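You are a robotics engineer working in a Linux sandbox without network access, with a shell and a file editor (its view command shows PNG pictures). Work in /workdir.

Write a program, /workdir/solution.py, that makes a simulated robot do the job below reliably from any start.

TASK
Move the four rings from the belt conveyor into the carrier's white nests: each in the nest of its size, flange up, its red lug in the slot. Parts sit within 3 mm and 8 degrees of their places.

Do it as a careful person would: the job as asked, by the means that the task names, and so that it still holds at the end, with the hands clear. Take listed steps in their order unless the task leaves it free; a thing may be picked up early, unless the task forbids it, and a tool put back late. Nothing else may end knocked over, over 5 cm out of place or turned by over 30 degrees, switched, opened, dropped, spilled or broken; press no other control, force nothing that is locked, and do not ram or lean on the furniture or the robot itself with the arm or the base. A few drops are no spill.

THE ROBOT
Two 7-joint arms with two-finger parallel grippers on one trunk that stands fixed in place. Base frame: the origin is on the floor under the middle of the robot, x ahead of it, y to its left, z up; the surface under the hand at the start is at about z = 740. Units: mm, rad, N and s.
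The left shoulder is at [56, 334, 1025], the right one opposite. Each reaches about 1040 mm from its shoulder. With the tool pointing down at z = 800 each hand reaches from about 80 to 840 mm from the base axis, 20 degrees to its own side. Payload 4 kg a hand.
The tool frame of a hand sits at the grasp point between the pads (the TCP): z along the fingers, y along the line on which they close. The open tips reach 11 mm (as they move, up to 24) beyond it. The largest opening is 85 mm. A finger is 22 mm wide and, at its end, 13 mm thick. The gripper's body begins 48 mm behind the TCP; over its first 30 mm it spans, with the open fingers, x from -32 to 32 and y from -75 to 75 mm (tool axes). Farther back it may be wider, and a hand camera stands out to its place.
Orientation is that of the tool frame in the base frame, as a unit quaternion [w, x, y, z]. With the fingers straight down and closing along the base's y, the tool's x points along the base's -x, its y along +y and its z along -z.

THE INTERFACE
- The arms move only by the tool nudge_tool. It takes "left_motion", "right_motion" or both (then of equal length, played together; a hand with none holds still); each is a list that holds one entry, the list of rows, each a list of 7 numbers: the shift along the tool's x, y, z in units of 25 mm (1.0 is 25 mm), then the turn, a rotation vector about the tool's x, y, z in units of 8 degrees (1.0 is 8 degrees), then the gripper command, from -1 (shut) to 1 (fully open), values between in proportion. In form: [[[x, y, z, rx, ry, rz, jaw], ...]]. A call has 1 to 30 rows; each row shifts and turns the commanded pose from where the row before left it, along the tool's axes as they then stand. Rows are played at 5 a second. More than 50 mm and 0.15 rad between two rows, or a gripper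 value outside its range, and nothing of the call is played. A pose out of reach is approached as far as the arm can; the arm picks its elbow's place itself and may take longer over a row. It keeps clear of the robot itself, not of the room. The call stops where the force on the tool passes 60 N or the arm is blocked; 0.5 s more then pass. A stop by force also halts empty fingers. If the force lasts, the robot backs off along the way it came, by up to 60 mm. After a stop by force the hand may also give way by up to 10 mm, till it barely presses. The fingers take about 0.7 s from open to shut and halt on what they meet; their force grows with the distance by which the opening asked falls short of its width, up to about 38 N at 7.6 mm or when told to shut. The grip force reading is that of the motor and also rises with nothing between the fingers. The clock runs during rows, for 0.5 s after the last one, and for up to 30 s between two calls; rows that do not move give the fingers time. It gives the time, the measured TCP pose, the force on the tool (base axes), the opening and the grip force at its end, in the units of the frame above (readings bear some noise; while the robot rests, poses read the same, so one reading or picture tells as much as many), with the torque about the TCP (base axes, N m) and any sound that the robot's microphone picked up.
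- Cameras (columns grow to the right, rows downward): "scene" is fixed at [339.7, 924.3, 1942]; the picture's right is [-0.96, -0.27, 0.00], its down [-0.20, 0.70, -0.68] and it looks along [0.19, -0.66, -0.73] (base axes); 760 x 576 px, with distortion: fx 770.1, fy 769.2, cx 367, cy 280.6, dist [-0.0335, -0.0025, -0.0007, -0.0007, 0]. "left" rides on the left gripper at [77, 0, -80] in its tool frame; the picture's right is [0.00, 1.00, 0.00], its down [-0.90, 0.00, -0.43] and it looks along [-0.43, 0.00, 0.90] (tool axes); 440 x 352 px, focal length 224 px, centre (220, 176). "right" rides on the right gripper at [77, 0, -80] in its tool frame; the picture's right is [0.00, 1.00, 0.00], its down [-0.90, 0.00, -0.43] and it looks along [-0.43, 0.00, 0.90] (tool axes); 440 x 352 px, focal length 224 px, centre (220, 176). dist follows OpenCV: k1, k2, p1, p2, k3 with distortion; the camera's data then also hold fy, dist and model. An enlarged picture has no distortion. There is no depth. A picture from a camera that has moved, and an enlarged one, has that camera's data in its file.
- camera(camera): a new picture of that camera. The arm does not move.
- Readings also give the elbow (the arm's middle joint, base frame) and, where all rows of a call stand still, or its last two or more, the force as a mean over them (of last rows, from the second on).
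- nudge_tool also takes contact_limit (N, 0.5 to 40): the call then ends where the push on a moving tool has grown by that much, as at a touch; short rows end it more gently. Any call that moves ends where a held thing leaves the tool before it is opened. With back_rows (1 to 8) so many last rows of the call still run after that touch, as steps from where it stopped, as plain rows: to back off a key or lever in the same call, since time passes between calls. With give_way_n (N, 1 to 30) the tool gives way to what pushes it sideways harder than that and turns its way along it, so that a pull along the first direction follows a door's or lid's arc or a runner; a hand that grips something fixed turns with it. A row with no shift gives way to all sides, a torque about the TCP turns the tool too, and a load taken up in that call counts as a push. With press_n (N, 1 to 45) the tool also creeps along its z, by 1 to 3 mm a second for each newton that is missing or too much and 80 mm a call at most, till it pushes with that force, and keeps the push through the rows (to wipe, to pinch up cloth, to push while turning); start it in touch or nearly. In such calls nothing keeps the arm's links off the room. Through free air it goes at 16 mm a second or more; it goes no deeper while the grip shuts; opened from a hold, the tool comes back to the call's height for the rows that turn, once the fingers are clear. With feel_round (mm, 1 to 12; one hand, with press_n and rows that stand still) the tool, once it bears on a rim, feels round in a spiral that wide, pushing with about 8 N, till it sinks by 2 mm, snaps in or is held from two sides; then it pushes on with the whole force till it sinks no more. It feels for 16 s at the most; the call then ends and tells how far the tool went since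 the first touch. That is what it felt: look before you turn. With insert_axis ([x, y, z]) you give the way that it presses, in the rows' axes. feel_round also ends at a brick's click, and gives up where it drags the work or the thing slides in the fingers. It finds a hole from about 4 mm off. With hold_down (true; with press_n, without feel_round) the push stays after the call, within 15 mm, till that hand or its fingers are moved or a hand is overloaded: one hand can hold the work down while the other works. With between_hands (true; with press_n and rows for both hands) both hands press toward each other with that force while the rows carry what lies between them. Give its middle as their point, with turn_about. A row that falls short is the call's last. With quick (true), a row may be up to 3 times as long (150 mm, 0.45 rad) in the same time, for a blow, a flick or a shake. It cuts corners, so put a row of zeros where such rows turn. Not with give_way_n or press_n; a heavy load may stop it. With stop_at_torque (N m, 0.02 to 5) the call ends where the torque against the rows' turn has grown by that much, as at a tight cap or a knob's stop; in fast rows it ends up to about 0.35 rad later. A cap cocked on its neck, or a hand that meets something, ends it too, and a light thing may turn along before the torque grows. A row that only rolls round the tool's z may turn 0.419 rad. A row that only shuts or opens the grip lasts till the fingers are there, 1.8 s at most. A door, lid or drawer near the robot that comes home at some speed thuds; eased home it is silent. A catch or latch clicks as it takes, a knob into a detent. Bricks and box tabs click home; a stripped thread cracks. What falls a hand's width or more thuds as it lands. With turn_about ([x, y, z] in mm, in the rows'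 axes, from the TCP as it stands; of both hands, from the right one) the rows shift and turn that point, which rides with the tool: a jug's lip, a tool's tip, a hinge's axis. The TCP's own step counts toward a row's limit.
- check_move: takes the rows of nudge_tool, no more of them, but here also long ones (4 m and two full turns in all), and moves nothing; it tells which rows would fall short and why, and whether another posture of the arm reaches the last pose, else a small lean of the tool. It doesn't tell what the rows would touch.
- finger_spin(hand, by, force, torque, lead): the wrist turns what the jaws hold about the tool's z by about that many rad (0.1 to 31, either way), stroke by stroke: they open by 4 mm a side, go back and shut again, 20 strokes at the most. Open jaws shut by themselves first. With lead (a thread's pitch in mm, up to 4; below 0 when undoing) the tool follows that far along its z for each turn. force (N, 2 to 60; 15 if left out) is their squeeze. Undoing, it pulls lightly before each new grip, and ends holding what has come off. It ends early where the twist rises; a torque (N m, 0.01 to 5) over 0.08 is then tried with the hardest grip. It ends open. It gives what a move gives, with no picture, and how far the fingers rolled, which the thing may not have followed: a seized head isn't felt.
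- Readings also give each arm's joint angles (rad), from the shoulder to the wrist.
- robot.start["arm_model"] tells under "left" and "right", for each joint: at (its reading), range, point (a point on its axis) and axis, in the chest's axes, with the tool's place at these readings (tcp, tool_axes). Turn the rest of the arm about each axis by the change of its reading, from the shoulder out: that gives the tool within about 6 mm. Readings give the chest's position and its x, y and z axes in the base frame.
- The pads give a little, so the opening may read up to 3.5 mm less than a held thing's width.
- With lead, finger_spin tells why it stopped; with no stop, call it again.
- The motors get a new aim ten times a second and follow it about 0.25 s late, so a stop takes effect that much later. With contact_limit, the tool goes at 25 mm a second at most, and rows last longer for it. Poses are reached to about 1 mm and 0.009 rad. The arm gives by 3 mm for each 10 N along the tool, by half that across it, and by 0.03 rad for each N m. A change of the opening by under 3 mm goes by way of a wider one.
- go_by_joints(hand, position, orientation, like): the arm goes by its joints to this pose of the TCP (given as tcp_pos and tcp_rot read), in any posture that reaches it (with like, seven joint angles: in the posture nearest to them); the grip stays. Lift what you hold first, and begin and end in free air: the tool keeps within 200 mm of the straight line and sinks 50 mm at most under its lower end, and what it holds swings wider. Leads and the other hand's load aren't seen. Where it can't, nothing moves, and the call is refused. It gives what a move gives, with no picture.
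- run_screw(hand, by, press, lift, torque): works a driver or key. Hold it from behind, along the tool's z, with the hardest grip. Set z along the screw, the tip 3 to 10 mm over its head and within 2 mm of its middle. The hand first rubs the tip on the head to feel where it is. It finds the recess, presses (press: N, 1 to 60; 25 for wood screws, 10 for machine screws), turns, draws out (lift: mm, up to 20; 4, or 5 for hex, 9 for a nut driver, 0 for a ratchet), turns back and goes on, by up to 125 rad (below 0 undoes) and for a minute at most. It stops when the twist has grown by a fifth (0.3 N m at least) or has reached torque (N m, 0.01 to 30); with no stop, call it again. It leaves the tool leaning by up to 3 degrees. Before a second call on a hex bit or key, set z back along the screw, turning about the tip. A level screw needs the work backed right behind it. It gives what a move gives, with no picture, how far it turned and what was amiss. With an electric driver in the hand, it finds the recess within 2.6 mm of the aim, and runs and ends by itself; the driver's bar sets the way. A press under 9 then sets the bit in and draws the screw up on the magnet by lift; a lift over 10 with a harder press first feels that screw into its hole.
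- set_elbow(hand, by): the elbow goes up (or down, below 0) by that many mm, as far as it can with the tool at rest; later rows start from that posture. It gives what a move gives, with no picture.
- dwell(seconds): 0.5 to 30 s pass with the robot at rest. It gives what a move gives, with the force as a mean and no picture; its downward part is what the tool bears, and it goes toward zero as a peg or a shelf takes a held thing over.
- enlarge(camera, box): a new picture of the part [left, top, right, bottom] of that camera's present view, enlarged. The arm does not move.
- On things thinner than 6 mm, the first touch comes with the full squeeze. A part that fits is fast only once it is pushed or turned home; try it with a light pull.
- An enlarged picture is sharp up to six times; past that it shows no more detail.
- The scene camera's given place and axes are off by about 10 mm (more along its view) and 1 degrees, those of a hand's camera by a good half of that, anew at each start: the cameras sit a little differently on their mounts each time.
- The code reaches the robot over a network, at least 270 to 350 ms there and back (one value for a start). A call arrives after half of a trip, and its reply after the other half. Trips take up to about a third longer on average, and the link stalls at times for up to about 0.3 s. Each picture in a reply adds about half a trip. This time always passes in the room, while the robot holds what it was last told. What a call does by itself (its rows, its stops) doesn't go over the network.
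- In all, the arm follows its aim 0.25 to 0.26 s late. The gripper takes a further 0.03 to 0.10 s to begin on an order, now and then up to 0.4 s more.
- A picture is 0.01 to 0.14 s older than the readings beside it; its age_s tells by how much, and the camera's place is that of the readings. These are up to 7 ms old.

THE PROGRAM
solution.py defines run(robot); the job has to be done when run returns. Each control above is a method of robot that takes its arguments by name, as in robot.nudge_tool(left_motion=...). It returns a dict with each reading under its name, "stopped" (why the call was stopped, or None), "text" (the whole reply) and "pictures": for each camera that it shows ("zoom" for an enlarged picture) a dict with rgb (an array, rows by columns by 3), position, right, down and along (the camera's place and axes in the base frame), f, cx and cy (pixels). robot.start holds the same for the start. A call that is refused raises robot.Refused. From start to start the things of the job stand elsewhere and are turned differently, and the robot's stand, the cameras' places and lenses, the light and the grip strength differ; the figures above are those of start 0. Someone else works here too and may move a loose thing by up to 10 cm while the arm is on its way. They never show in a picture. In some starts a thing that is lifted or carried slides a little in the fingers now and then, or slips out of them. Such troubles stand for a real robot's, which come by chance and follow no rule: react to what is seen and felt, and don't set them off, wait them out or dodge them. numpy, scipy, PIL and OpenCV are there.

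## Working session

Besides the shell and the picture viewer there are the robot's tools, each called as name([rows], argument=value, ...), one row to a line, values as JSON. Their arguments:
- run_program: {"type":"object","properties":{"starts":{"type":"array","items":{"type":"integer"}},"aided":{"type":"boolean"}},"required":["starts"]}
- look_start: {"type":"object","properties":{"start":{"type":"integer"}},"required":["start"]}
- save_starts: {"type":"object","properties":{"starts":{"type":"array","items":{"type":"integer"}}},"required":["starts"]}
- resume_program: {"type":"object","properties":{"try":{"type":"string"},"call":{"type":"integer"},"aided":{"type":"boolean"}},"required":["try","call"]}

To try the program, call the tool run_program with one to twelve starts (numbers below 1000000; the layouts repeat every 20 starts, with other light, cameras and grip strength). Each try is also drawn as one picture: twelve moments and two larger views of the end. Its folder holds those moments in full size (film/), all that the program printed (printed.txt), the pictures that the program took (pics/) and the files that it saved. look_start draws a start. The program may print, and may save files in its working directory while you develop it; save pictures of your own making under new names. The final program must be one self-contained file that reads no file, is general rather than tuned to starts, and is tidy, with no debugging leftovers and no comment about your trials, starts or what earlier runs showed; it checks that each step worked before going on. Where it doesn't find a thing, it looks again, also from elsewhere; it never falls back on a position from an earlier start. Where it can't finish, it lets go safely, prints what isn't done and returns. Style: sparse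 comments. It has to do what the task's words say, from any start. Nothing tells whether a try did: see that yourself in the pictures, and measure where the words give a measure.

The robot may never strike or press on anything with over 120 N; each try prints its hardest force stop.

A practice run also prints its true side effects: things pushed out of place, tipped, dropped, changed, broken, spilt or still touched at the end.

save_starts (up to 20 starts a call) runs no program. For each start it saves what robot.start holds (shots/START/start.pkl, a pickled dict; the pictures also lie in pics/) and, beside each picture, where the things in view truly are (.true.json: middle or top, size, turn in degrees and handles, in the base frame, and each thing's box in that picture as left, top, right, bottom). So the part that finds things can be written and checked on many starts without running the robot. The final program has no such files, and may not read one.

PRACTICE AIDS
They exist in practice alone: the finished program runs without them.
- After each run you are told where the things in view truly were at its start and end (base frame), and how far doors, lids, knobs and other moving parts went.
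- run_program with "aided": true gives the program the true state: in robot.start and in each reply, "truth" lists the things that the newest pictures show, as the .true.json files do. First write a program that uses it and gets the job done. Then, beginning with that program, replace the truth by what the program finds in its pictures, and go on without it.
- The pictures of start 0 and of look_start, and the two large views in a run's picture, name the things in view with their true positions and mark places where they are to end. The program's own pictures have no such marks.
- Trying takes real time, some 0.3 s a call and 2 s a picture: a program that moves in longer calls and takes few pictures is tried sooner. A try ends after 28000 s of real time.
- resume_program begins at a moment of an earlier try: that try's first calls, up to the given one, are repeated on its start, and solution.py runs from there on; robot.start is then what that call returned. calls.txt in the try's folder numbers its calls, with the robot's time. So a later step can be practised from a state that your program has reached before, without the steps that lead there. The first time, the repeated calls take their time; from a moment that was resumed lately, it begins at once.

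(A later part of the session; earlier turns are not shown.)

```bash
cd /workdir/dev; cat p3_job.py
```

```text
# ---------------------------------------------------------------- the job

Plan = namedtuple("Plan", "arm grip tool")

# Where a held ring may go, the best first: into its nest, or onto a free spot at one of these tilts.
SEAT, STAND, LIE = (), (0, 12 * DEG), (84 * DEG, 100 * DEG)
# The quality needed of a fit that stands alone, that bears out an earlier one, and that the fingers partly hide.
CLEAR, LIKELY, FAINT = 0.74, 0.55, 0.33
TRIES = 30


class Job:
    def __init__(self, robot):
        self.troubles = Setback, robot.Refused
        self.arms = [Arm(robot, side) for side in ("left", "right")]
        self.nests, self.rings, self.last_seen = {}, {}, {}
        self.belt, self.belt_half, self.barrier = None, None, None
        self.spurned, self.tries = [], [0] * 4
        self.chance = np.random.default_rng(0)

    def use(self, arm):
        """One arm works while the other waits at its side."""
        for other in self.arms:
            if other is not arm:
                other.park()
        self.arm = arm
        return arm

    def nearest_arm(self, place):
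        return min(self.arms, key=lambda arm: np.linalg.norm(arm.shoulder[:2] - place[:2]))

    def look_down(self, place, height=BELT + 260, arm=None):
        """Bring a hand's camera above place, or as near as it gets with place in view, and take a picture."""
        arm, options = self.use(arm or self.nearest_arm(place)), []
        outward = unit((place - arm.shoulder) * [1, 1, 0])
        for lean, offset in itertools.product((30, 20, 10, 0), range(-300, 161, 20)):
            attitude = DOWN @ turn(y=lean * DEG)
            camera = np.r_[place[:2], height] + offset * outward
            pose = shift(*(camera - apply(attitude, MOUNT[:3, 3]))) @ attitude
            askew = unit(apply(inv(pose @ MOUNT), np.r_[place[:2], BELT - 20]))[1] + 0.1
            options.append((arm.strain(pose) + abs(offset) / 8 + 25 * abs(askew), pose))
        arm.opening = OPEN
        arm.travel(min(options, key=lambda option: option[0])[1])
        return arm.look()

    def look_near(self, place, height):
        """Look down at place, past the conveyor's side if it lies low, and never twice from the same spot."""
        x, y, z = apply(inv(self.belt), place) + self.chance.uniform(-12, 12, 3) * [1, 1, 0]
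        return self.look_down(apply(self.belt, [min(x - 20, -75) if z < 0 and x < 0 else x - 20, y, 0]), height)

    @staticmethod
    def sweep(near):
        """Camera places that cover the table within reach, the nearest first."""
        places = corners((380, 520, 660), (-450, -150, 150, 450), [BELT])
        return sorted(places, key=lambda place: np.linalg.norm((place[:2] - near[:2]) * [2, 1]))

    # ---- what is where

    @property
    def carrier(self):
        """The carrier's frame: y along the row of nests, x away from the robot."""
        places = np.array([pose[:2, 3] for pose in self.nests.values()])
        across = np.linalg.svd(places - places.mean(0))[2][1]
        return upright(*places.mean(0), PLATE, np.arctan(across[1] / across[0]))

    def seat(self, size):
        return self.nests[size] @ shift(z=RING_HEIGHT - NEST_HEIGHT)

    def seated(self, size):
        if size not in self.rings:
            return False
        seat, pose = self.seat(size), self.rings[size]
        return apart(seat, pose) < 5.5 and abs(pose[2, 3] - seat[2, 3]) < 5 and angle_between(seat, pose) < 7 * DEG

    def blocked(self, size):
        return self.terrain(size).ground(self.nests[size][:3, 3], RINGS[size].radius + 4) > NEST_TOP + 1

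    def terrain(self, without, rings=True):
        """Everything on the table but one ring, or but all rings."""
        length = self.belt_half + 15
        boxes = [((0, 0, 0), (59, length)), ((-48, 0, 3), (11, length)), ((50, 0, 3), (11, length))]
        if self.barrier is not None:
            y, end = self.barrier, np.sign(self.barrier)
            boxes += [((0, y + 34.5 * end, 22), (60, 7)), ((-46, y, 25), (7, 12)), ((52, y, 30), (11, 13)),
                      ((90, y - 50 * end, 12), (30, 80))]
        if without not in self.rings or apply(inv(self.belt), self.rings[without][:3, 3])[0] < 60:
            behind = ((105, 45), (130, 96), (160, 165), (200, 300))  # room left for what stands behind the belt
            boxes += [((x + 100, 0, z), (100, length)) for x, z in behind]
        blocks = [Block(self.belt @ shift(*top), half) for top, half in boxes] + [Block(self.carrier, (55, 210))]
        blocks += [Block(pose, radius=NESTS[size].radius, hole=NESTS[size].bore) for size, pose in self.nests.items()]
        for size, pose in self.rings.items():
            blocks += ring_blocks(size, pose) if rings and size != without else []
        return Terrain(blocks)

    def note(self, size, pose):
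        for other, place in list(self.rings.items()):
            if np.linalg.norm(apply(place, MIDDLE) - apply(pose, MIDDLE)) < 25:
                self.forget(other)
        self.rings[size] = pose

    def forget(self, size):
        self.last_seen[size] = self.rings.pop(size)[:3, 3]

    def explain(self, view, without):
        for size, pose in self.nests.items():
            view.explain(NESTS[size], pose)
        for size, pose in self.rings.items():
            if size != without:
                view.explain(RINGS[size], pose)
        return view

    def close_up(self, size, middle, *places):
        """An enlarged view of a ring at middle, and of these places. The conveyor may hide part of the ring."""
        view = self.explain(self.arm.zoom([middle, *places], RINGS[size].radius + 20), size)
        x, y, z = apply(inv(self.belt), middle)
        if x < -59 and z < -15:
            view.cover(apply(self.belt, corners((-59, -10), (y - 60, y + 60), [3])))
        return view

    # ---- finding things

    def find_nests(self):
        first = [arm.view_of(arm.lens) for arm in self.arms]
        glimpses = []
        for count, view in enumerate(itertools.chain(first, map(self.look_down, self.sweep(np.array([500, 0]))))):
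            glimpses += spot_nests(view)
            self.nests = rank_nests(glimpses)
            if count > 0 and self.nests:
                return
        raise Setback("the carrier's four nests weren't found")

    def calibrate_camera(self, arm):
        self.use(arm)
        looks = []
        for height in (150, 180, 130, 165):
            sense = np.sign(arm.wrist_roll) or 1
            for roll in (125, 15, -95):
                arm.travel(arm.rolled(self.carrier[:3, 3] + [0, 25 * arm.outward, height], sense * roll * DEG))
                view = arm.look()
                looks.append((view, spot_nests(view)))
            nests = rank_nests([glimpse for _, glimpses in looks for glimpse in glimpses])
            sightings = [(view, fit_nests(view, glimpses, nests)) for view, glimpses in looks[-6:]]
            sightings = [(view, fits) for view, fits in sightings if len(fits) > 1]
            result = calibrate(sightings, nests) if len(sightings) > 1 else None
            if result and len(result[1]) == 4:
                arm.mount, self.nests = arm.mount @ result[0], result[1]
                return
        raise Setback(f"the {arm.side} camera's views of the nests don't agree")

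    def take_in(self, view):
        """Note the rings that stand on the belt, with a close look at each that is new or has moved."""
        def on_belt(place, within):
            return self.belt is None or abs(apply(inv(self.belt), place)[0]) < within

        for cap in cap_spots(view):
            known = [view.project(apply(pose, RINGS[size].cap)) for size, pose in self.rings.items()]
            if on_belt(cap, 75) and all(np.linalg.norm(view.project(cap) - k) > 8 * view.scale(cap) for k in known):
                for size, fit in spot_rings(self.arm.zoom(cap, 60)).items():
                    if on_belt(fit.pose[:3, 3], 45):
                        self.note(size, upright(*fit.pose[:2, 3], BELT + RING_HEIGHT, yaw_of(fit.pose)))

    def survey(self):
        """Find the carrier, true up both cameras on it, and find the conveyor and the rings."""
        self.find_nests()
        views = []
        for arm in self.arms:
            self.calibrate_camera(arm)
            for y in (110, 330):
                views.append(self.look_down(apply(self.carrier, [100, y * arm.outward, 0]), arm=arm))
                self.take_in(views[-1])
        for place in self.sweep(np.array([700, 0])):
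            found = spot_belt(views, self.carrier)
            if found:
                self.belt, self.belt_half = found
                self.barrier = spot_barrier(views, self.belt)
                return
            views.append(self.look_down(place))
        raise Setback("the conveyor wasn't found")

    def examine(self, size, middle, guess=None):
        """The best Fit, in a close-up, of a ring that rests near middle in any attitude; or None."""
        view = self.close_up(size, middle)
        terrain, slack = self.terrain(size), 4 + np.linalg.norm(middle - view.eye) / 40
        fit = locate(view, size, middle, lambda pose: terrain.bears(apply(pose, ring_points(size)[:-4]), slack), guess)
        return fit and fit._replace(pose=level(view, size, fit.pose))

    def confirm(self, size, guess):
        """Note a ring that is at or near guess, or else forget it. Returns whether it is there."""
        fit = self.examine(size, apply(guess, MIDDLE), guess)
        if fit and fit.quality > (LIKELY if alike(fit.pose, guess) else CLEAR):
            self.note(size, fit.pose)
        elif size in self.rings:
            self.forget(size)
        return size in self.rings

    def hunt(self, view, size, near):
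        """The best Fit of a ring in any attitude among the likeliest places in a wide picture, or None."""
        terrain = self.terrain(size)
        spots = apply(self.belt, corners(np.arange(-320, 110, 60), np.arange(-600, 601, 60), [0]))
        spots = np.vstack([spots] + [pose[:3, 3] for pose in self.rings.values()])
        spots[:, 2] = terrain.ground(spots) + 21
        spots = spots[view.shows(view.project(spots)) & (np.linalg.norm(spots - view.eye, axis=1) < 400)]
        self.explain(view, size)
        found = [(merit, apply(pose, MIDDLE)) for spot in spots for merit, pose in scan(view, size, spot, 33)]
        found.sort(key=lambda item: np.linalg.norm(item[1][:2] - near[:2]) / 4000 - item[0])
        fits, tried = [], []
        for merit, middle in found:
            if merit > 0.2 and len(tried) < 5 and all(np.linalg.norm(middle - other) > 20 for other in tried):
                tried.append(middle)
                fits += filter(None, [self.examine(size, middle)])
                if fits and fits[-1].quality > CLEAR:
                    return fits[-1]
        return max(fits, key=merit_of, default=None)

    def search(self, size):
        """Look for a ring where it was last seen, then all over the table."""
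        near = self.last_seen.get(size, self.belt[:3, 3])
        beside = apply(self.belt, [-60, apply(inv(self.belt), near)[1], -50])
        for place in [beside, near] + self.sweep(near):
            view = self.look_near(place, BELT + 240)
            self.take_in(view)
            for other, pose in list(self.rings.items()):
                shown = view.shows(view.project(apply(pose, ring_points(other)))).all()
                if place is beside and other != size and shown and np.linalg.norm(pose[:2, 3] - near[:2]) < 150:
                    self.confirm(other, pose)
            fit = None if size in self.rings else self.hunt(view, size, near)
            if fit and fit.quality > CLEAR:
                self.note(size, fit.pose)
            elif fit and fit.quality > LIKELY - 0.05:
                self.look_near(fit.pose[:3, 3], BELT + 160)
                self.confirm(size, fit.pose)
            if size in self.rings:
                return
        self.tries[size] += TRIES // 3
        raise Setback("it isn't to be seen")

    @staticmethod
    def see_held(view, size, hold):
        """The pose of a ring between the fingers, where it may have slid or pivoted; None if unclear."""
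        def between(pose):
            middle = apply(inv(view.tool) @ pose, MIDDLE)
            skew = (inv(view.tool) @ pose)[1, 2] - inv(hold)[1, 2]
            return abs(middle[1]) < 11 and np.linalg.norm(middle) < 50 and abs(skew) < 0.45

        expected = view.tool @ inv(hold)
        fit = fit_ring(view, RINGS[size], expected)
        if fit.quality < 0.8:
            moved = [view.tool @ shift(x, 0, z) @ turn(y=angle * DEG) @ inv(hold)
                     for x in (-6, 0, 6) for z in range(0, 21, 4) for angle in range(-90, 91, 10)]
            fit = max(fit, best_fit(view, RINGS[size], moved, LOOSE, 12), key=merit_of)
        fit = locate(view, size, apply(fit.pose, MIDDLE), between, fit.pose)
        return fit.pose if fit and fit.quality > (FAINT if alike(fit.pose, expected) else LIKELY) else None

    # ---- planning

    def free_spots(self, size, terrain):
        """Level places with room round them, on the belt and on the table beyond the carrier's ends."""
        along = np.arange(70 - self.belt_half, self.belt_half - 70, 40)
        spots = np.vstack([apply(self.belt, corners([0], along, [0])),
                           apply(at_height(self.carrier, TABLE), corners([10], (-300, -265, 265, 300), [0]))])
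        return spots[terrain.ground(spots, RINGS[size].radius + 24) < spots[:, 2] + 4]

    def destinations(self, arm, size, hold, start, stage, terrain):
        """(cost, tool pose) for each way to put the held ring down at this stage, the cheapest first."""
        if stage == SEAT and self.blocked(size):
            return
        if stage == SEAT:
            tools = (self.seat(size) @ hold)[None]
            costs = np.where(tilt_of(tools @ DOWN) < 33 * DEG, arm.strain(shift(z=50) @ tools) / 2, np.inf)
        else:
            hinge, angle = unit(np.cross(hold[2, :3], [0, 0, -1])), tilt_of(hold @ DOWN)
            stands = np.array([upright(*spot, yaw * DEG) for spot in self.free_spots(size, terrain)
                               for yaw in range(0, 360, 20)]).reshape(-1, 4, 4)
            tools, costs = [], []
            for extra, tilt in enumerate(stage):
                attitude = DOWN @ turn(*hinge * (angle - tilt))
                points = apply(attitude @ inv(hold), ring_points(size))
                tools.append(stands @ shift(*-points[:, :2].mean(0), -points[:, 2].min()) @ attitude)
                rings = tools[-1] @ inv(hold)
                awkward = 6 * np.maximum(rings[:, 0, 2], 0) if stage == LIE else apart(rings, self.nests[size]) / 60
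                journey = apart(rings, start) / 40 + abs(stands[:, 2, 3] + 30 - start[2, 3]) / 20
                costs.append(4 * extra + awkward + journey)
            tools, costs = np.concatenate(tools), np.concatenate(costs)
        costs = costs + arm.strain(tools) - 4 * np.minimum(tools[:, 2, 0], 0)
< truncated lines 288-293 >
...ools[i]

    def route(self, arm, size, hold, start, goal, terrain):
        """Tool poses that carry a ring to just above goal, low and round other rings; None if out of reach."""
        ring, floors = apply(inv(hold), ring_points(size)), self.terrain(size, rings=False)
        points = np.vstack([ring, hand_points(2 * RINGS[size].radius)])
        margin = 18 if max(tilt_of(start @ inv(hold)), tilt_of(goal @ inv(hold))) < 25 * DEG else 24
        swing, end = arm.swing(start, goal), at_height(goal, start[2, 3])
        (xa, ya, z), (xb, yb, _) = apply(inv(self.carrier), [start[:3, 3], end[:3, 3]])
        options = []
        for via in [[]] + [apply(self.carrier, [[xa, y, z], [xb, y, z]]) for y in np.linspace(ya, yb, 5)]:
            poses = np.array([start] + glide(start, end, 15, swing, via))
            swept = apply_each(poses, points)
            lifts = (terrain.ground(swept, 10) + margin - swept[..., 2]).max(1)
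            steps = np.arange(len(poses))
            poses[:, 2, 3] += (lifts - 20 * np.maximum(abs(steps - steps[:, None]) - 1, 0)).max(1)
            carried, posture = apply_each(poses, ring), arm.posture(poses)
            fall = carried[..., 2].min(1) - floors.ground(carried.mean(1))
            over_rings = terrain.ground(carried).max(1) > floors.ground(carried).max(1)
            over_open_table = floors.ground(carried.mean(1), 28) == TABLE
            cost = (1 + (fall / 25) ** 2 + 6 * over_rings + 10 * over_open_table).sum()
            if posture.spare.min() > 10 and posture.bend.min() > 8 * DEG and abs(posture.twist).max() < 130 * DEG:
                options.append((cost, list(poses), shift(z=lifts[-1]) @ end))
        if not options:
            return None
        _, poses, last = min(options, key=lambda option: option[0])
        return glide(start, poses[0], 12) + poses[1:] + glide(poses[-1], last, 12)

    def way(self, size, hold, start, stages):
        """The best stage that the arm can reach with this hold: the stage, the tool's goal and the route."""
        arm, terrain = self.arm, self.terrain(size)
        for stage in stages:
            for _, goal in itertools.islice(self.destinations(arm, size, hold, start, stage, terrain), 0, 24, 3):
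                route = self.route(arm, size, hold, start, goal, terrain)
                if route and arm.can_follow([start] + route + [goal]):
                    return stage, goal, route
        raise Setback("there is no place to take it to with this grip")

    def plan(self, size):
        """The arm and the grip that take the ring farthest toward its nest; None if no grip reaches it."""
        terrain, grips = self.terrain(size), grips_of(size)
        holds = np.array([grip.hold for grip in grips])
        tools = self.rings[size] @ holds
        costs = np.array([arm.strain(tools) + arm.strain(shift(z=50) @ tools) / 2 for arm in self.arms])
        costs += np.array([grip.cost for grip in grips]) + 20 * abs(tools[:, 2, 1])
        middle = apply(self.rings[size], MIDDLE)
        sights = middle + np.array([0.25, 0.4, 0.55])[:, None, None] * ((tools @ MOUNT)[:, :3, 3] - middle)
        costs += 10 * (terrain.ground(sights, 5) > sights[..., 2]).any(0)
        for arm, row in zip(self.arms, costs):
            row -= 4 * ((apart(tools, arm.pose) < 15) & (angle_between(tools, arm.pose) < 12 * DEG))
            for tool in [tool for other, tool in self.spurned if other is arm]:
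                row += 25 * ((apart(tools, tool) < 15) & (angle_between(tools, tool) < 20 * DEG))
        for needed, stage in itertools.product((2, 0.2), (SEAT, STAND, LIE)):
            lean = np.min([abs(tilt_of(holds @ DOWN) - tilt) for tilt in stage or [0]], 0) / DEG
            allowed = lean < (33 if stage == SEAT else 73)
            least = costs + np.where(allowed, lean / 6 + np.maximum(lean - 45, 0) / 4, np.inf)
            rated = []
            for a, g in zip(*np.unravel_index(np.argsort(least, None), least.shape)):
                if least[a, g] == np.inf or len(rated) >= (40 if stage == SEAT else 25):
                    break
                arm, grip = self.arms[a], grips[g]
                room = terrain.clearance(apply(tools[g], hand_points(grip.width, grip.opening)))
                if room <= needed:
                    continue
                cost, goal = next(self.destinations(arm, size, grip.hold, tools[g], stage, terrain), (None, None))
                if goal is not None:
                    rated.append((costs[a, g] + cost + 2 * max(0, 6 - room), Plan(arm, grip, tools[g]), goal))
            for _, plan, goal in sorted(rated, key=lambda item: item[0]):
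                if self.route(plan.arm, size, plan.grip.hold, plan.tool, goal, terrain):
                    return plan
        return None

    # ---- handling

    def above(self, size, plan, gap):
        """The plan's tool pose, raised till the finger tips are gap above the ring."""
        top = apply(self.rings[size], ring_points(size))[:, 2].max()
        return shift(z=top + gap - (plan.tool @ shift(z=tip_reach(plan.grip.opening)))[2, 3]) @ plan.tool

    def push(self, size):
        """Push a ring toward more room with the shut finger tips."""
        terrain, middle = self.terrain(size), apply(self.rings[size], MIDDLE)
        points, arm, options = apply(self.rings[size], ring_points(size)), self.nearest_arm(middle), []
        ways = [apply(turn(z=angle), [1, 0, 0]) for angle in np.arange(0, 360, 30) * DEG]
        for way, side in itertools.product(ways, (0, np.pi)):
            start, yaw = middle - way * (((middle - points) @ way).max() + 15), np.arctan2(way[1], way[0]) + side
            tools = np.array([upright(*start + way * step, yaw) @ DOWN for step in (0, 15, 30)])
            swept, moved = apply_each(tools, hand_points(0.0)), points + 25 * way
            tools[:, 2, 3] += max((terrain.ground(swept, 4) + 3 - swept[..., 2]).max(), tip_reach(0) - 8)
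            bite = points[:, 2].max() - tools[0, 2, 3] + tip_reach(0)
            crowd = (terrain.ground(middle + 25 * way + 40 * np.array(ways)) > middle[2] - 8).mean()
            if bite > 6 and (moved[:, 2] - terrain.ground(moved)).min() > -5 and arm.strain(tools).max() < np.inf:
                options.append((30 * crowd - bite / 3 + self.chance.uniform(0, 5), tools))
        self.forget(size)
        if not options:
            raise Setback("the fingers can't get at it")
        first, _, last = min(options, key=lambda option: option[0])[1]
        self.use(arm).opening = 0
        arm.travel(shift(z=40) @ first)
        if not arm.line(first, pace=4, contact_limit=5):
            arm.line(last, pace=3, contact_limit=8)
        arm.line(shift(z=40) @ arm.pose, pace=10)

    def approach(self, size):
        """Bring a hand over the ring and look again. Returns the plan, or None if there is nothing to grip."""
        plan = self.plan(size)
        for _ in range(6):
            if plan is None or len(self.spurned) > 4:
                self.spurned = []
                return self.push(size)
            self.spurned.append((plan.arm, plan.tool))
            self.use(plan.arm).opening = plan.grip.opening
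            self.arm.travel(self.above(size, plan, 24))
            self.take_in(self.arm.look())
            if size not in self.rings or not self.confirm(size, self.rings[size]):
                raise Setback("it is no longer where it was")
            self.spurned.pop()
            if self.seated(size):
                return None
            plan = self.plan(size)
            if plan and plan.arm is self.arm and apart(plan.tool, self.arm.pose) < 12 \
                    and angle_between(plan.tool, self.arm.pose) < 17 * DEG:
                self.spurned.append((plan.arm, plan.tool))
                self.way(size, plan.grip.hold, plan.tool, (SEAT, STAND, LIE))
                return plan
        raise Setback("it keeps moving")

    def pick(self, size, plan):
        arm, grip = plan.arm, plan.grip
        arm.opening = grip.opening
        arm.line(self.above(size, plan, 10), pace=10)
        if arm.line(plan.tool, pace=4, contact_limit=6):
            raise Setback("the fingers met something on their way down")
        middle = apply(self.rings[size], MIDDLE)
        seen = self.see_held(self.close_up(size, middle), size, inv(self.rings[size]) @ arm.pose)
        if seen is None or np.linalg.norm(apply(seen, MIDDLE) - middle) > 8:
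            raise Setback("it isn't between the fingers")
        error = apply(seen, MIDDLE) - apply(arm.pose @ inv(grip.hold), MIDDLE)
        if np.hypot(*error[:2]) > 1.5:
            arm.line(shift(*error[:2]) @ arm.pose, contact_limit=6)
        arm.set_opening(0)
        if not -4.5 < arm.width - grip.width < 7:
            arm.set_opening(grip.opening)
            raise Setback("the fingers didn't close on it")
        arm.hold = inv(seen) @ arm.pose
        self.forget(size)
        arm.line(shift(z=16) @ arm.pose, pace=6)
        depth = apply(inv(arm.hold), MIDDLE)[2]
        self.gauge(size)
        self.spurned = []
        if apply(inv(arm.hold), MIDDLE)[2] > depth + 7:
            arm.hold = None
            raise Setback("it slides in the fingers")

    def gauge(self, size, *places):
        """See how the ring sits in the fingers now, in a picture that also shows these places."""
        arm = self.arm
        for _ in range(2):
            view = self.close_up(size, apply(arm.pose @ inv(arm.hold), MIDDLE), *places)
            held = self.see_held(view, size, arm.hold)
            if held is not None:
                arm.hold = inv(held) @ view.tool
                return view
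            arm.line(shift(z=15) @ arm.pose, pace=6)
        raise Setback("it can't be made out between the fingers")

    def sight(self, size):
        """Gauge the held ring and find its nest in the same picture. Returns the nest's pose."""
        view = self.gauge(size, self.nests[size][:3, 3])
        view.cover(apply(view.tool @ inv(self.arm.hold), ring_points(size) * [1.06, 1.06, 1.03]))
        guesses = [self.nests[size] @ shift(x, y) for x, y in itertools.product((-3, 0, 3), repeat=2)]
        nest = best_fit(view, NESTS[size], guesses, (3, 3, 1.5, 0.005, 0.005, 0.02))
        return nest.pose if nest.quality > 0.5 and apart(nest.pose, self.nests[size]) < 7 else self.nests[size]

    def insert(self, size):
        arm, foot = self.arm, shift(z=-RING_HEIGHT)
        for _ in range(3):
            for _ in range(4):
                nest = self.sight(size)
                error = step_between(nest @ shift(z=5), arm.pose @ inv(arm.hold) @ foot)
                if np.hypot(*error[:2]) < 0.7 and abs(error[2]) < 4 and np.linalg.norm(error[3:]) < 1.5 * DEG:
                    break
                poised = nest @ shift(z=RING_HEIGHT + 5) @ arm.hold
                if tilt_of(poised @ DOWN) > 38 * DEG or arm.line(poised, pace=5, contact_limit=8):
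                    raise Setback("it can't be brought square over its nest")
            arm.line(nest @ shift(z=RING_HEIGHT - NEST_HEIGHT - 2) @ arm.hold, pace=2.5, contact_limit=14)
            self.gauge(size)
            reached = inv(nest) @ arm.pose @ inv(arm.hold) @ foot
            if reached[2, 3] < 4.5 - NEST_HEIGHT and tilt_of(reached) < 5 * DEG:
                return
            arm.line(shift(z=8 - reached[2, 3]) @ arm.pose, pace=6)
        raise Setback("it doesn't go into its nest")

    def let_go(self):
        arm = self.arm
        arm.set_opening(max(arm.width + 14, 30))
        arm.line(shift(z=50) @ arm.pose, pace=12)

    def deliver(self, size, stages):
        """Put the held ring into its nest or, failing that, down where it can be gripped anew."""
        arm = self.arm
        for last in (False, True):
            stage, goal, route = self.way(size, arm.hold, arm.pose, stages)
            arm.follow(route)
            if stage == SEAT:
                self.insert(size)
                break
            if last:
                arm.line(shift(z=-6) @ goal, pace=3, contact_limit=5)
            else:
                self.gauge(size)
        pose = arm.pose @ inv(arm.hold)
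        self.last_seen[size] = pose[:3, 3]
        self.let_go()
        if not self.confirm(size, pose):
            raise Setback("it isn't where it was put down")

    def shed(self, size):
        """Lower whatever is left between the shut fingers till it touches, and let go."""
        arm = self.arm
        arm.hold, self.last_seen[size] = None, arm.pose[:3, 3]
        arm.follow([arm.pose] * 2)
        if arm.width > 2:
            arm.line(at_height(arm.pose, TABLE + 20), pace=4, contact_limit=5)
        self.let_go()

    @contextlib.contextmanager
    def attempt(self, subject):
        try:
            yield
        except self.troubles as trouble:
            print(f"{subject}: {trouble}")

    def advance(self, size):
        """Take a ring one step toward its nest. The hand is empty afterwards, however that went."""
        subject = f"{NAMES[size]} ring"
        self.tries[size] += 1
        with self.attempt(subject):
            if size not in self.rings:
                self.search(size)
            elif plan := self.approach(size):
                self.pick(size, plan)
                self.deliver(size, (SEAT, STAND, LIE))
        if self.arm.hold is not None:
            with self.attempt(subject):
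                self.gauge(size)
                self.deliver(size, (STAND, LIE))
        for _ in range(2):
            if self.arm.opening == 0:
                with self.attempt(subject):
                    self.shed(size)

    def check(self):
        """A last look at the loaded nests, two at a time."""
        sizes = sorted(self.nests, key=lambda size: self.nests[size][1, 3])
        for pair in (sizes[:2], sizes[2:]):
            self.look_down(np.mean([self.nests[size][:3, 3] for size in pair], 0) - [25, 0, 0], BELT + 170)
            for size in filter(self.seated, pair):
                self.confirm(size, self.seat(size))

    def waiting(self):
        return [size for size in range(4) if not self.seated(size) and self.tries[size] < TRIES]

    def rank(self, size):
        """Rings go in order of size, but missing ones are found first, and stubborn or blocked ones wait."""
        return 3 * self.tries[size] // TRIES, size in self.rings, self.blocked(size), size

    def work(self):
        with self.attempt("stopped"):
            self.survey()
            while self.waiting():
                self.advance(min(self.waiting(), key=self.rank))
                if not self.waiting():
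                    with self.attempt("last look"):
                        self.check()
        with self.attempt("moving clear"):
            self.arm.travel(at_height(self.arm.pose, BELT + 220))
        left = [NAMES[size] for size in range(4) if not self.seated(size)]
        print(f"Not in their nests: {', '.join(left)}." if left else "All four rings are in their nests.")


def run(robot):
    Job(robot).work()
```

```bash
cd /workdir/dev; cp final_v5.py ../solution.py; sed -n 1,330p p1_vision.py
```

```text
"""Load the four lugged rings from the belt conveyor into the carrier's nests.

Parts are found by fitting edge models to the hand cameras' pictures. Poses are 4 x 4 matrices
in the base frame (mm). A ring's or a nest's frame has its origin in the middle of the top face,
z up and x toward the lug or the slot. Sizes are numbered 0 (smallest) to 3.
"""
import contextlib
import functools
import itertools
import operator
from collections import namedtuple

import cv2
import numpy as np
from numpy.lib.stride_tricks import sliding_window_view
from scipy.ndimage import map_coordinates, maximum_filter
from scipy.optimize import least_squares
from scipy.spatial.distance import cdist
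from scipy.spatial.transform import Rotation

NAMES = ("smallest", "small", "large", "largest")
TABLE = 740.0
BELT = TABLE + 60.0
PLATE = TABLE + 12.0
NEST_HEIGHT = 10.5
NEST_TOP = PLATE + NEST_HEIGHT
RING_HEIGHT = 34.0
FLANGE = 4.0
DEG = np.pi / 180

Fit = namedtuple("Fit", "pose quality merit points pixels normals")
Glimpse = namedtuple("Glimpse", "pose quality midway")
merit_of = operator.attrgetter("merit")


# ---------------------------------------------------------------- poses

def shift(x=0.0, y=0.0, z=0.0):
    pose = np.eye(4)
    pose[:3, 3] = x, y, z
    return pose


def turn(x=0.0, y=0.0, z=0.0):
    pose = np.eye(4)
    pose[:3, :3] = Rotation.from_rotvec([x, y, z]).as_matrix()
    return pose


def step_pose(step):
    return shift(*step[:3]) @ turn(*step[3:])


def step_between(a, b):
    change = inv(a) @ b
    return np.r_[change[:3, 3], Rotation.from_matrix(change[:3, :3]).as_rotvec()]


def inv(pose):
    return np.linalg.inv(pose)


def apply(pose, points):
    return np.asarray(points) @ pose[:3, :3].T + pose[:3, 3]


def apply_each(poses, points):
    return points @ np.swapaxes(poses[:, :3, :3], 1, 2) + poses[:, None, :3, 3]


def upright(x, y, z, yaw):
    return shift(x, y, z) @ turn(z=yaw)


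def yaw_of(pose):
    return np.arctan2(pose[..., 1, 0] - pose[..., 0, 1], pose[..., 0, 0] + pose[..., 1, 1])


def tilt_of(pose):
    return np.arccos(np.clip(pose[..., 2, 2], -1, 1))


def wrap(angle):
    return (angle + np.pi) % (2 * np.pi) - np.pi


def at_height(pose, z):
    return shift(z=z - pose[2, 3]) @ pose


def apart(a, b):
    return np.linalg.norm(a[..., :2, 3] - b[..., :2, 3], axis=-1)


def angle_between(a, b):
    return np.arccos(np.clip(((a[..., :3, :3] * b[..., :3, :3]).sum((-1, -2)) - 1) / 2, -1, 1))


def unit(vectors):
    return vectors / (np.linalg.norm(vectors, axis=-1, keepdims=True) + 1e-9)


def corners(xs, ys, zs):
    return np.array(list(itertools.product(xs, ys, zs)), float)


DOWN = turn(x=np.pi)
MOUNT = shift(77, 0, -80) @ turn(y=-25.5 * DEG) @ turn(z=np.pi / 2)


def tip_reach(width):
    """How far the finger tips stand beyond the TCP at this opening."""
    return 57.15 * np.sqrt(1 - (width / 114.3 - 0.11) ** 2) - 33.2


# ---------------------------------------------------------------- edge models

class Shape:
    def __init__(self):
        self.points, self.tangents = np.zeros((0, 3)), np.zeros((0, 3))

    def add(self, points, tangents):
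        self.points = np.vstack([self.points, points])
        self.tangents = np.vstack([self.tangents, tangents])

    def add_circle(self, radius, z, gap, count=48):
        edge = np.arcsin(gap / radius)
        a = np.linspace(edge, 2 * np.pi - edge, count)
        self.add(np.c_[radius * np.cos(a), radius * np.sin(a), np.full(count, z)],
                 np.c_[-np.sin(a), np.cos(a), np.zeros(count)])

    def add_line(self, a, b, count=5):
        a, b = np.array(a, float), np.array(b, float)
        self.add(a + np.outer(np.linspace(0.2, 0.8, count), b - a),
                 np.tile((b - a) / np.linalg.norm(b - a), (count, 1)))

    def outline(self, eye):
        return self.points, self.tangents

    def edges(self, eye, part=None):
        """The edge points that the shape itself doesn't hide from eye, with their tangents."""
        points, tangents = part or self.outline(eye)
        rays = eye - points
        rays /= np.linalg.norm(rays, axis=1)[:, None]
        along = np.r_[0.4, 0.8, 1.3, 2:66:1.5]
        seen = ~self.inside(points[:, None] + rays[:, None] * along[:, None]).any(1)
        return points[seen], tangents[seen]


class Nest(Shape):
    def __init__(self, size):
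        super().__init__()
        self.bore, self.radius, self.slot, self.chamfer = 16.5 + 3 * size, 24.6 + 3 * size, 4.0, 1.0
        self.midway = (self.bore + self.radius) / 2
        for radius, z in ((self.radius, 0), (self.bore, -self.chamfer)):
            self.add_circle(radius, z, 6.5)
            self.add_circle(radius, -NEST_HEIGHT, 6.5, 32)
        for y, z in itertools.product((-self.slot, self.slot), (-self.chamfer, -NEST_HEIGHT)):
            self.add_line((self.bore, y, z), (self.radius - 0.5, y, z), 6)

    def inside(self, q):
        x, y, z = np.moveaxis(q, -1, 0)
        r, cut = np.hypot(x, y), np.maximum(0, z + self.chamfer) + 0.15
        wall = (r < self.radius - 0.15) & (r > self.bore + cut) & (z < -0.15)
        return wall & ~((x > 0) & (abs(y) < self.slot + cut))


class Ring(Shape):
    def __init__(self, size, lugged=True):
        super().__init__()
        self.bore, self.hollow, self.body, self.radius = (r + 3.0 * size for r in (10, 12, 16, 19))
        self.lug, self.lug_half = (self.radius + 2.75) * lugged, 3.45
        self.cap = np.array([self.radius - 0.4, 0, -0.8])
        foot, cap_end, gap = 0.2 - RING_HEIGHT, self.radius - 3.85, 5 if lugged else 1
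        self.add_circle(self.radius - 0.1, -0.2, gap)
        self.add_circle(self.bore + 0.1, 0, 1, 36)
        self.face = self.points, self.tangents
        self.add_circle(self.radius, -FLANGE, gap, 40)
        self.add_circle(self.bore, -FLANGE, 1, 30)
        self.add_circle(self.body + 0.2, -FLANGE - 0.2, gap, 30)
        self.add_circle(self.body - 0.1, foot + 0.7, gap)
        self.add_circle(self.hollow, -RING_HEIGHT, 1, 36)
        plain = len(self.points)
        if lugged:
            for side in (-1, 1):
                self.add_line((self.lug, side * self.lug_half, 0), (self.lug, side * self.lug_half, foot - 4), 10)
                self.add_line((self.body, side * self.lug_half, 0), (self.body, side * self.lug_half, foot - 4), 6)
                self.add_line((cap_end, side * 3.35, 0.1), (self.lug, side * 3.35, 0.1))
                self.add_line((self.body, side * self.lug_half, foot), (self.lug, side * self.lug_half, foot), 3)
            for x, z in ((self.lug, foot), (cap_end, 0.1)):
                self.add_line((x, -self.lug_half, z), (x, self.lug_half, z), 6)
        self.rib = self.points[plain:], self.tangents[plain:]

    def outline(self, eye):
        distance = np.hypot(eye[0], eye[1])
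        if distance < self.radius + 10:
            return self.points, self.tangents
        r = np.tile(np.r_[np.full(10, self.body), self.radius, self.radius], 2)
        z = np.tile(np.r_[np.linspace(-31, -7, 10), -2.8, -1.2], 2)
        a = np.arctan2(eye[1], eye[0]) + np.repeat([-1, 1], 12) * np.arccos(r / distance)
        limbs = np.c_[r * np.cos(a), r * np.sin(a), z]
        return np.vstack([self.points, limbs]), np.vstack([self.tangents, np.tile([0, 0, 1], (24, 1))])

    def inside(self, q):
        x, y, z = np.moveaxis(q, -1, 0)
        r = np.hypot(x, y)
        lug = (x > 0) & (x < self.lug - 0.15) & (abs(y) < self.lug_half - 0.2)
        flange = (r < self.radius - 0.25) & (r > self.bore + 0.25) & (z > 0.15 - FLANGE)
        wall = ((r < self.body - 0.25) | lug) & (r > self.hollow + 0.25)
        return (wall | flange) & (z < -0.15) & (z > 0.4 - RING_HEIGHT)


NESTS = [Nest(size) for size in range(4)]
RINGS = [Ring(size) for size in range(4)]
BUSHES = [Ring(size, lugged=False) for size in range(4)]
MIDDLE = np.array([0, 0, -RING_HEIGHT / 2])


# ---------------------------------------------------------------- pictures

class View:
    """A hand camera's picture with the camera's pose; what the fingers cover is masked."""

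    def __init__(self, picture, tool, mount, width):
        self.rgb = np.asarray(picture["rgb"], np.float32)
        self.f, self.centre = picture["f"], np.array([picture["cx"], picture["cy"]]) - 0.5
        self.tool, self.pose = tool, tool @ mount
        self.eye = self.pose[:3, 3]
        self.tensors = {}
        self.mask = np.zeros(self.rgb.shape[:2], np.uint8)
        self.explained = self.mask.copy()
        tip, half = tip_reach(width), width / 2 + 0.5
        for side in (-1, 1):
            self.cover(apply(tool, corners((-12, 12), (side * half, side * (half + 15)), (tip + 1, tip - 40))))
            self.cover(apply(tool, corners((-17, 17), (side * half, side * 75), (tip - 40, -75))))

    def cover(self, points):
        hull = cv2.convexHull(np.round(self.project(points)).astype(np.int32))
        cv2.fillConvexPoly(self.mask, hull, 1)

    def explain(self, shape, pose):
        """Mark the edges of a known thing, so that a search passes over them."""
        radius = int(np.ceil(2.2 * self.scale(pose[:3, 3])))
        for pixel in self.project(apply(pose, shape.edges(apply(inv(pose), self.eye))[0])):
            cv2.circle(self.explained, tuple(np.round(pixel).astype(int).tolist()), radius, 1, -1)

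    def project(self, points, camera=None):
        local = apply(inv(self.pose if camera is None else camera), points)
        return self.f * local[..., :2] / np.maximum(local[..., 2:], 1.0) + self.centre

    def ray(self, pixel):
        ray = self.pose[:3, :3] @ np.r_[(pixel - self.centre) / self.f, 1]
        return ray / np.linalg.norm(ray)

    def point_at(self, pixel, z):
        ray = self.ray(pixel)
        return self.eye + ray * (z - self.eye[2]) / min(ray[2], -1e-3)

    def farther(self, pose, factor):
        return shift(*(factor - 1) * (pose[:3, 3] - self.eye)) @ pose

    def scale(self, point):
        """Pixels per mm at this point."""
        return self.f / max((point - self.eye) @ self.pose[:3, 2], 20.0)

    def shows(self, pixels):
        rows, columns = self.mask.shape
        u, v = np.round(pixels[..., 0]).astype(int), np.round(pixels[..., 1]).astype(int)
        within = (u > 1) & (u < columns - 2) & (v > 1) & (v < rows - 2)
        return within & (self.mask[np.clip(v, 0, rows - 1), np.clip(u, 0, columns - 1)] == 0)

    @staticmethod
    def sample(image, pixels):
        return map_coordinates(image, [pixels[..., 1], pixels[..., 0]], order=1, mode="nearest")

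    def edge_strength(self, pixels, normals, blur):
        """The colour gradient along the normals, less its part across them."""
        blur = round(2 * max(blur, 1.0)) / 2
        if blur not in self.tensors:
            smooth = cv2.GaussianBlur(self.rgb, (0, 0), 0.8 * blur)
            gx, gy = (cv2.Sobel(smooth, -1, i, 1 - i) * blur / 8 for i in (1, 0))
            self.tensors[blur] = [(a * b).mean(2) for a, b in ((gx, gx), (gx, gy), (gy, gy))]
        xx, xy, yy = (self.sample(t, pixels) for t in self.tensors[blur])
        along = xx * normals[..., 0] ** 2 + 2 * xy * normals[..., 0] * normals[..., 1] + yy * normals[..., 1] ** 2
        return np.sqrt(np.maximum(along - 3 * (xx + yy - along), 0))

    def trace(self, points, tangents):
        pixels = self.project(points)
        ahead = self.project(points + 0.1 * tangents) - pixels
        ahead /= np.linalg.norm(ahead, axis=-1, keepdims=True) + 1e-9
        return pixels, ahead[..., ::-1] * [-1, 1]

    def red_spots(self):
        """Middle pixel and area of each red patch."""
        red = self.rgb[..., 0]
        mask = (red - self.rgb[..., 1:].max(2)) / (red + 25) > 0.3
        _, _, stats, middles = cv2.connectedComponentsWithStats(mask.astype(np.uint8))
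        return [(m, s[4]) for m, s in zip(middles[1:], stats[1:]) if s[4] >= 4]


Match = namedtuple("Match", "points pixels normals offset found shown share")


def shares(spots):
    """Weights for an outline's points (mm) that count crowded and coinciding edges only once."""
    return 1 / np.maximum(1 - cdist(spots, spots, "sqeuclidean") / 2.5 ** 2, 0).sum(1)


def match_edges(view, shape, pose, reach):
    """For each visible model point the picture's likeliest edge within reach pixels along its normal."""
    points, tangents = shape.edges(apply(inv(pose), view.eye))
    pixels, normals = view.trace(apply(pose, points), tangents @ pose[:3, :3].T)
    offsets = np.arange(-np.ceil(reach) - 1, np.ceil(reach) + 1.1, 0.5)
    profile = view.edge_strength(pixels[:, None] + normals[:, None] * offsets[:, None], normals[:, None], 1)
    before, here, after = profile[:, :-2], profile[:, 1:-1], profile[:, 2:]
    peaks = (here >= before) & (here > after) & (here > 2.0)
    merit = peaks * np.sqrt(here) * np.exp(-(offsets[1:-1] / reach) ** 2)
    best = np.arange(len(points)), merit.argmax(1)
    wide = np.pad(profile, ((0, 0), (1, 1)), "edge")
    low, high = wide[:, :-4][best], wide[:, 4:][best]
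    bend = np.minimum(low + high - 2 * here[best], -1e-6)
    offset = offsets[1:-1][best[1]] + np.clip(0.5 * (low - high) / bend, -0.5, 0.5)
    shown = view.shows(pixels)
    return Match(points, pixels + normals * offset[:, None], normals, offset, peaks.any(1) & shown, shown,
                 shares(pixels / view.scale(pose[:3, 3])))


def fit_shape(view, shape, guess, spread, reach=2.5):
    """Refine a pose on the picture's edges. spread: the guess's uncertainty along and about its axes.
```

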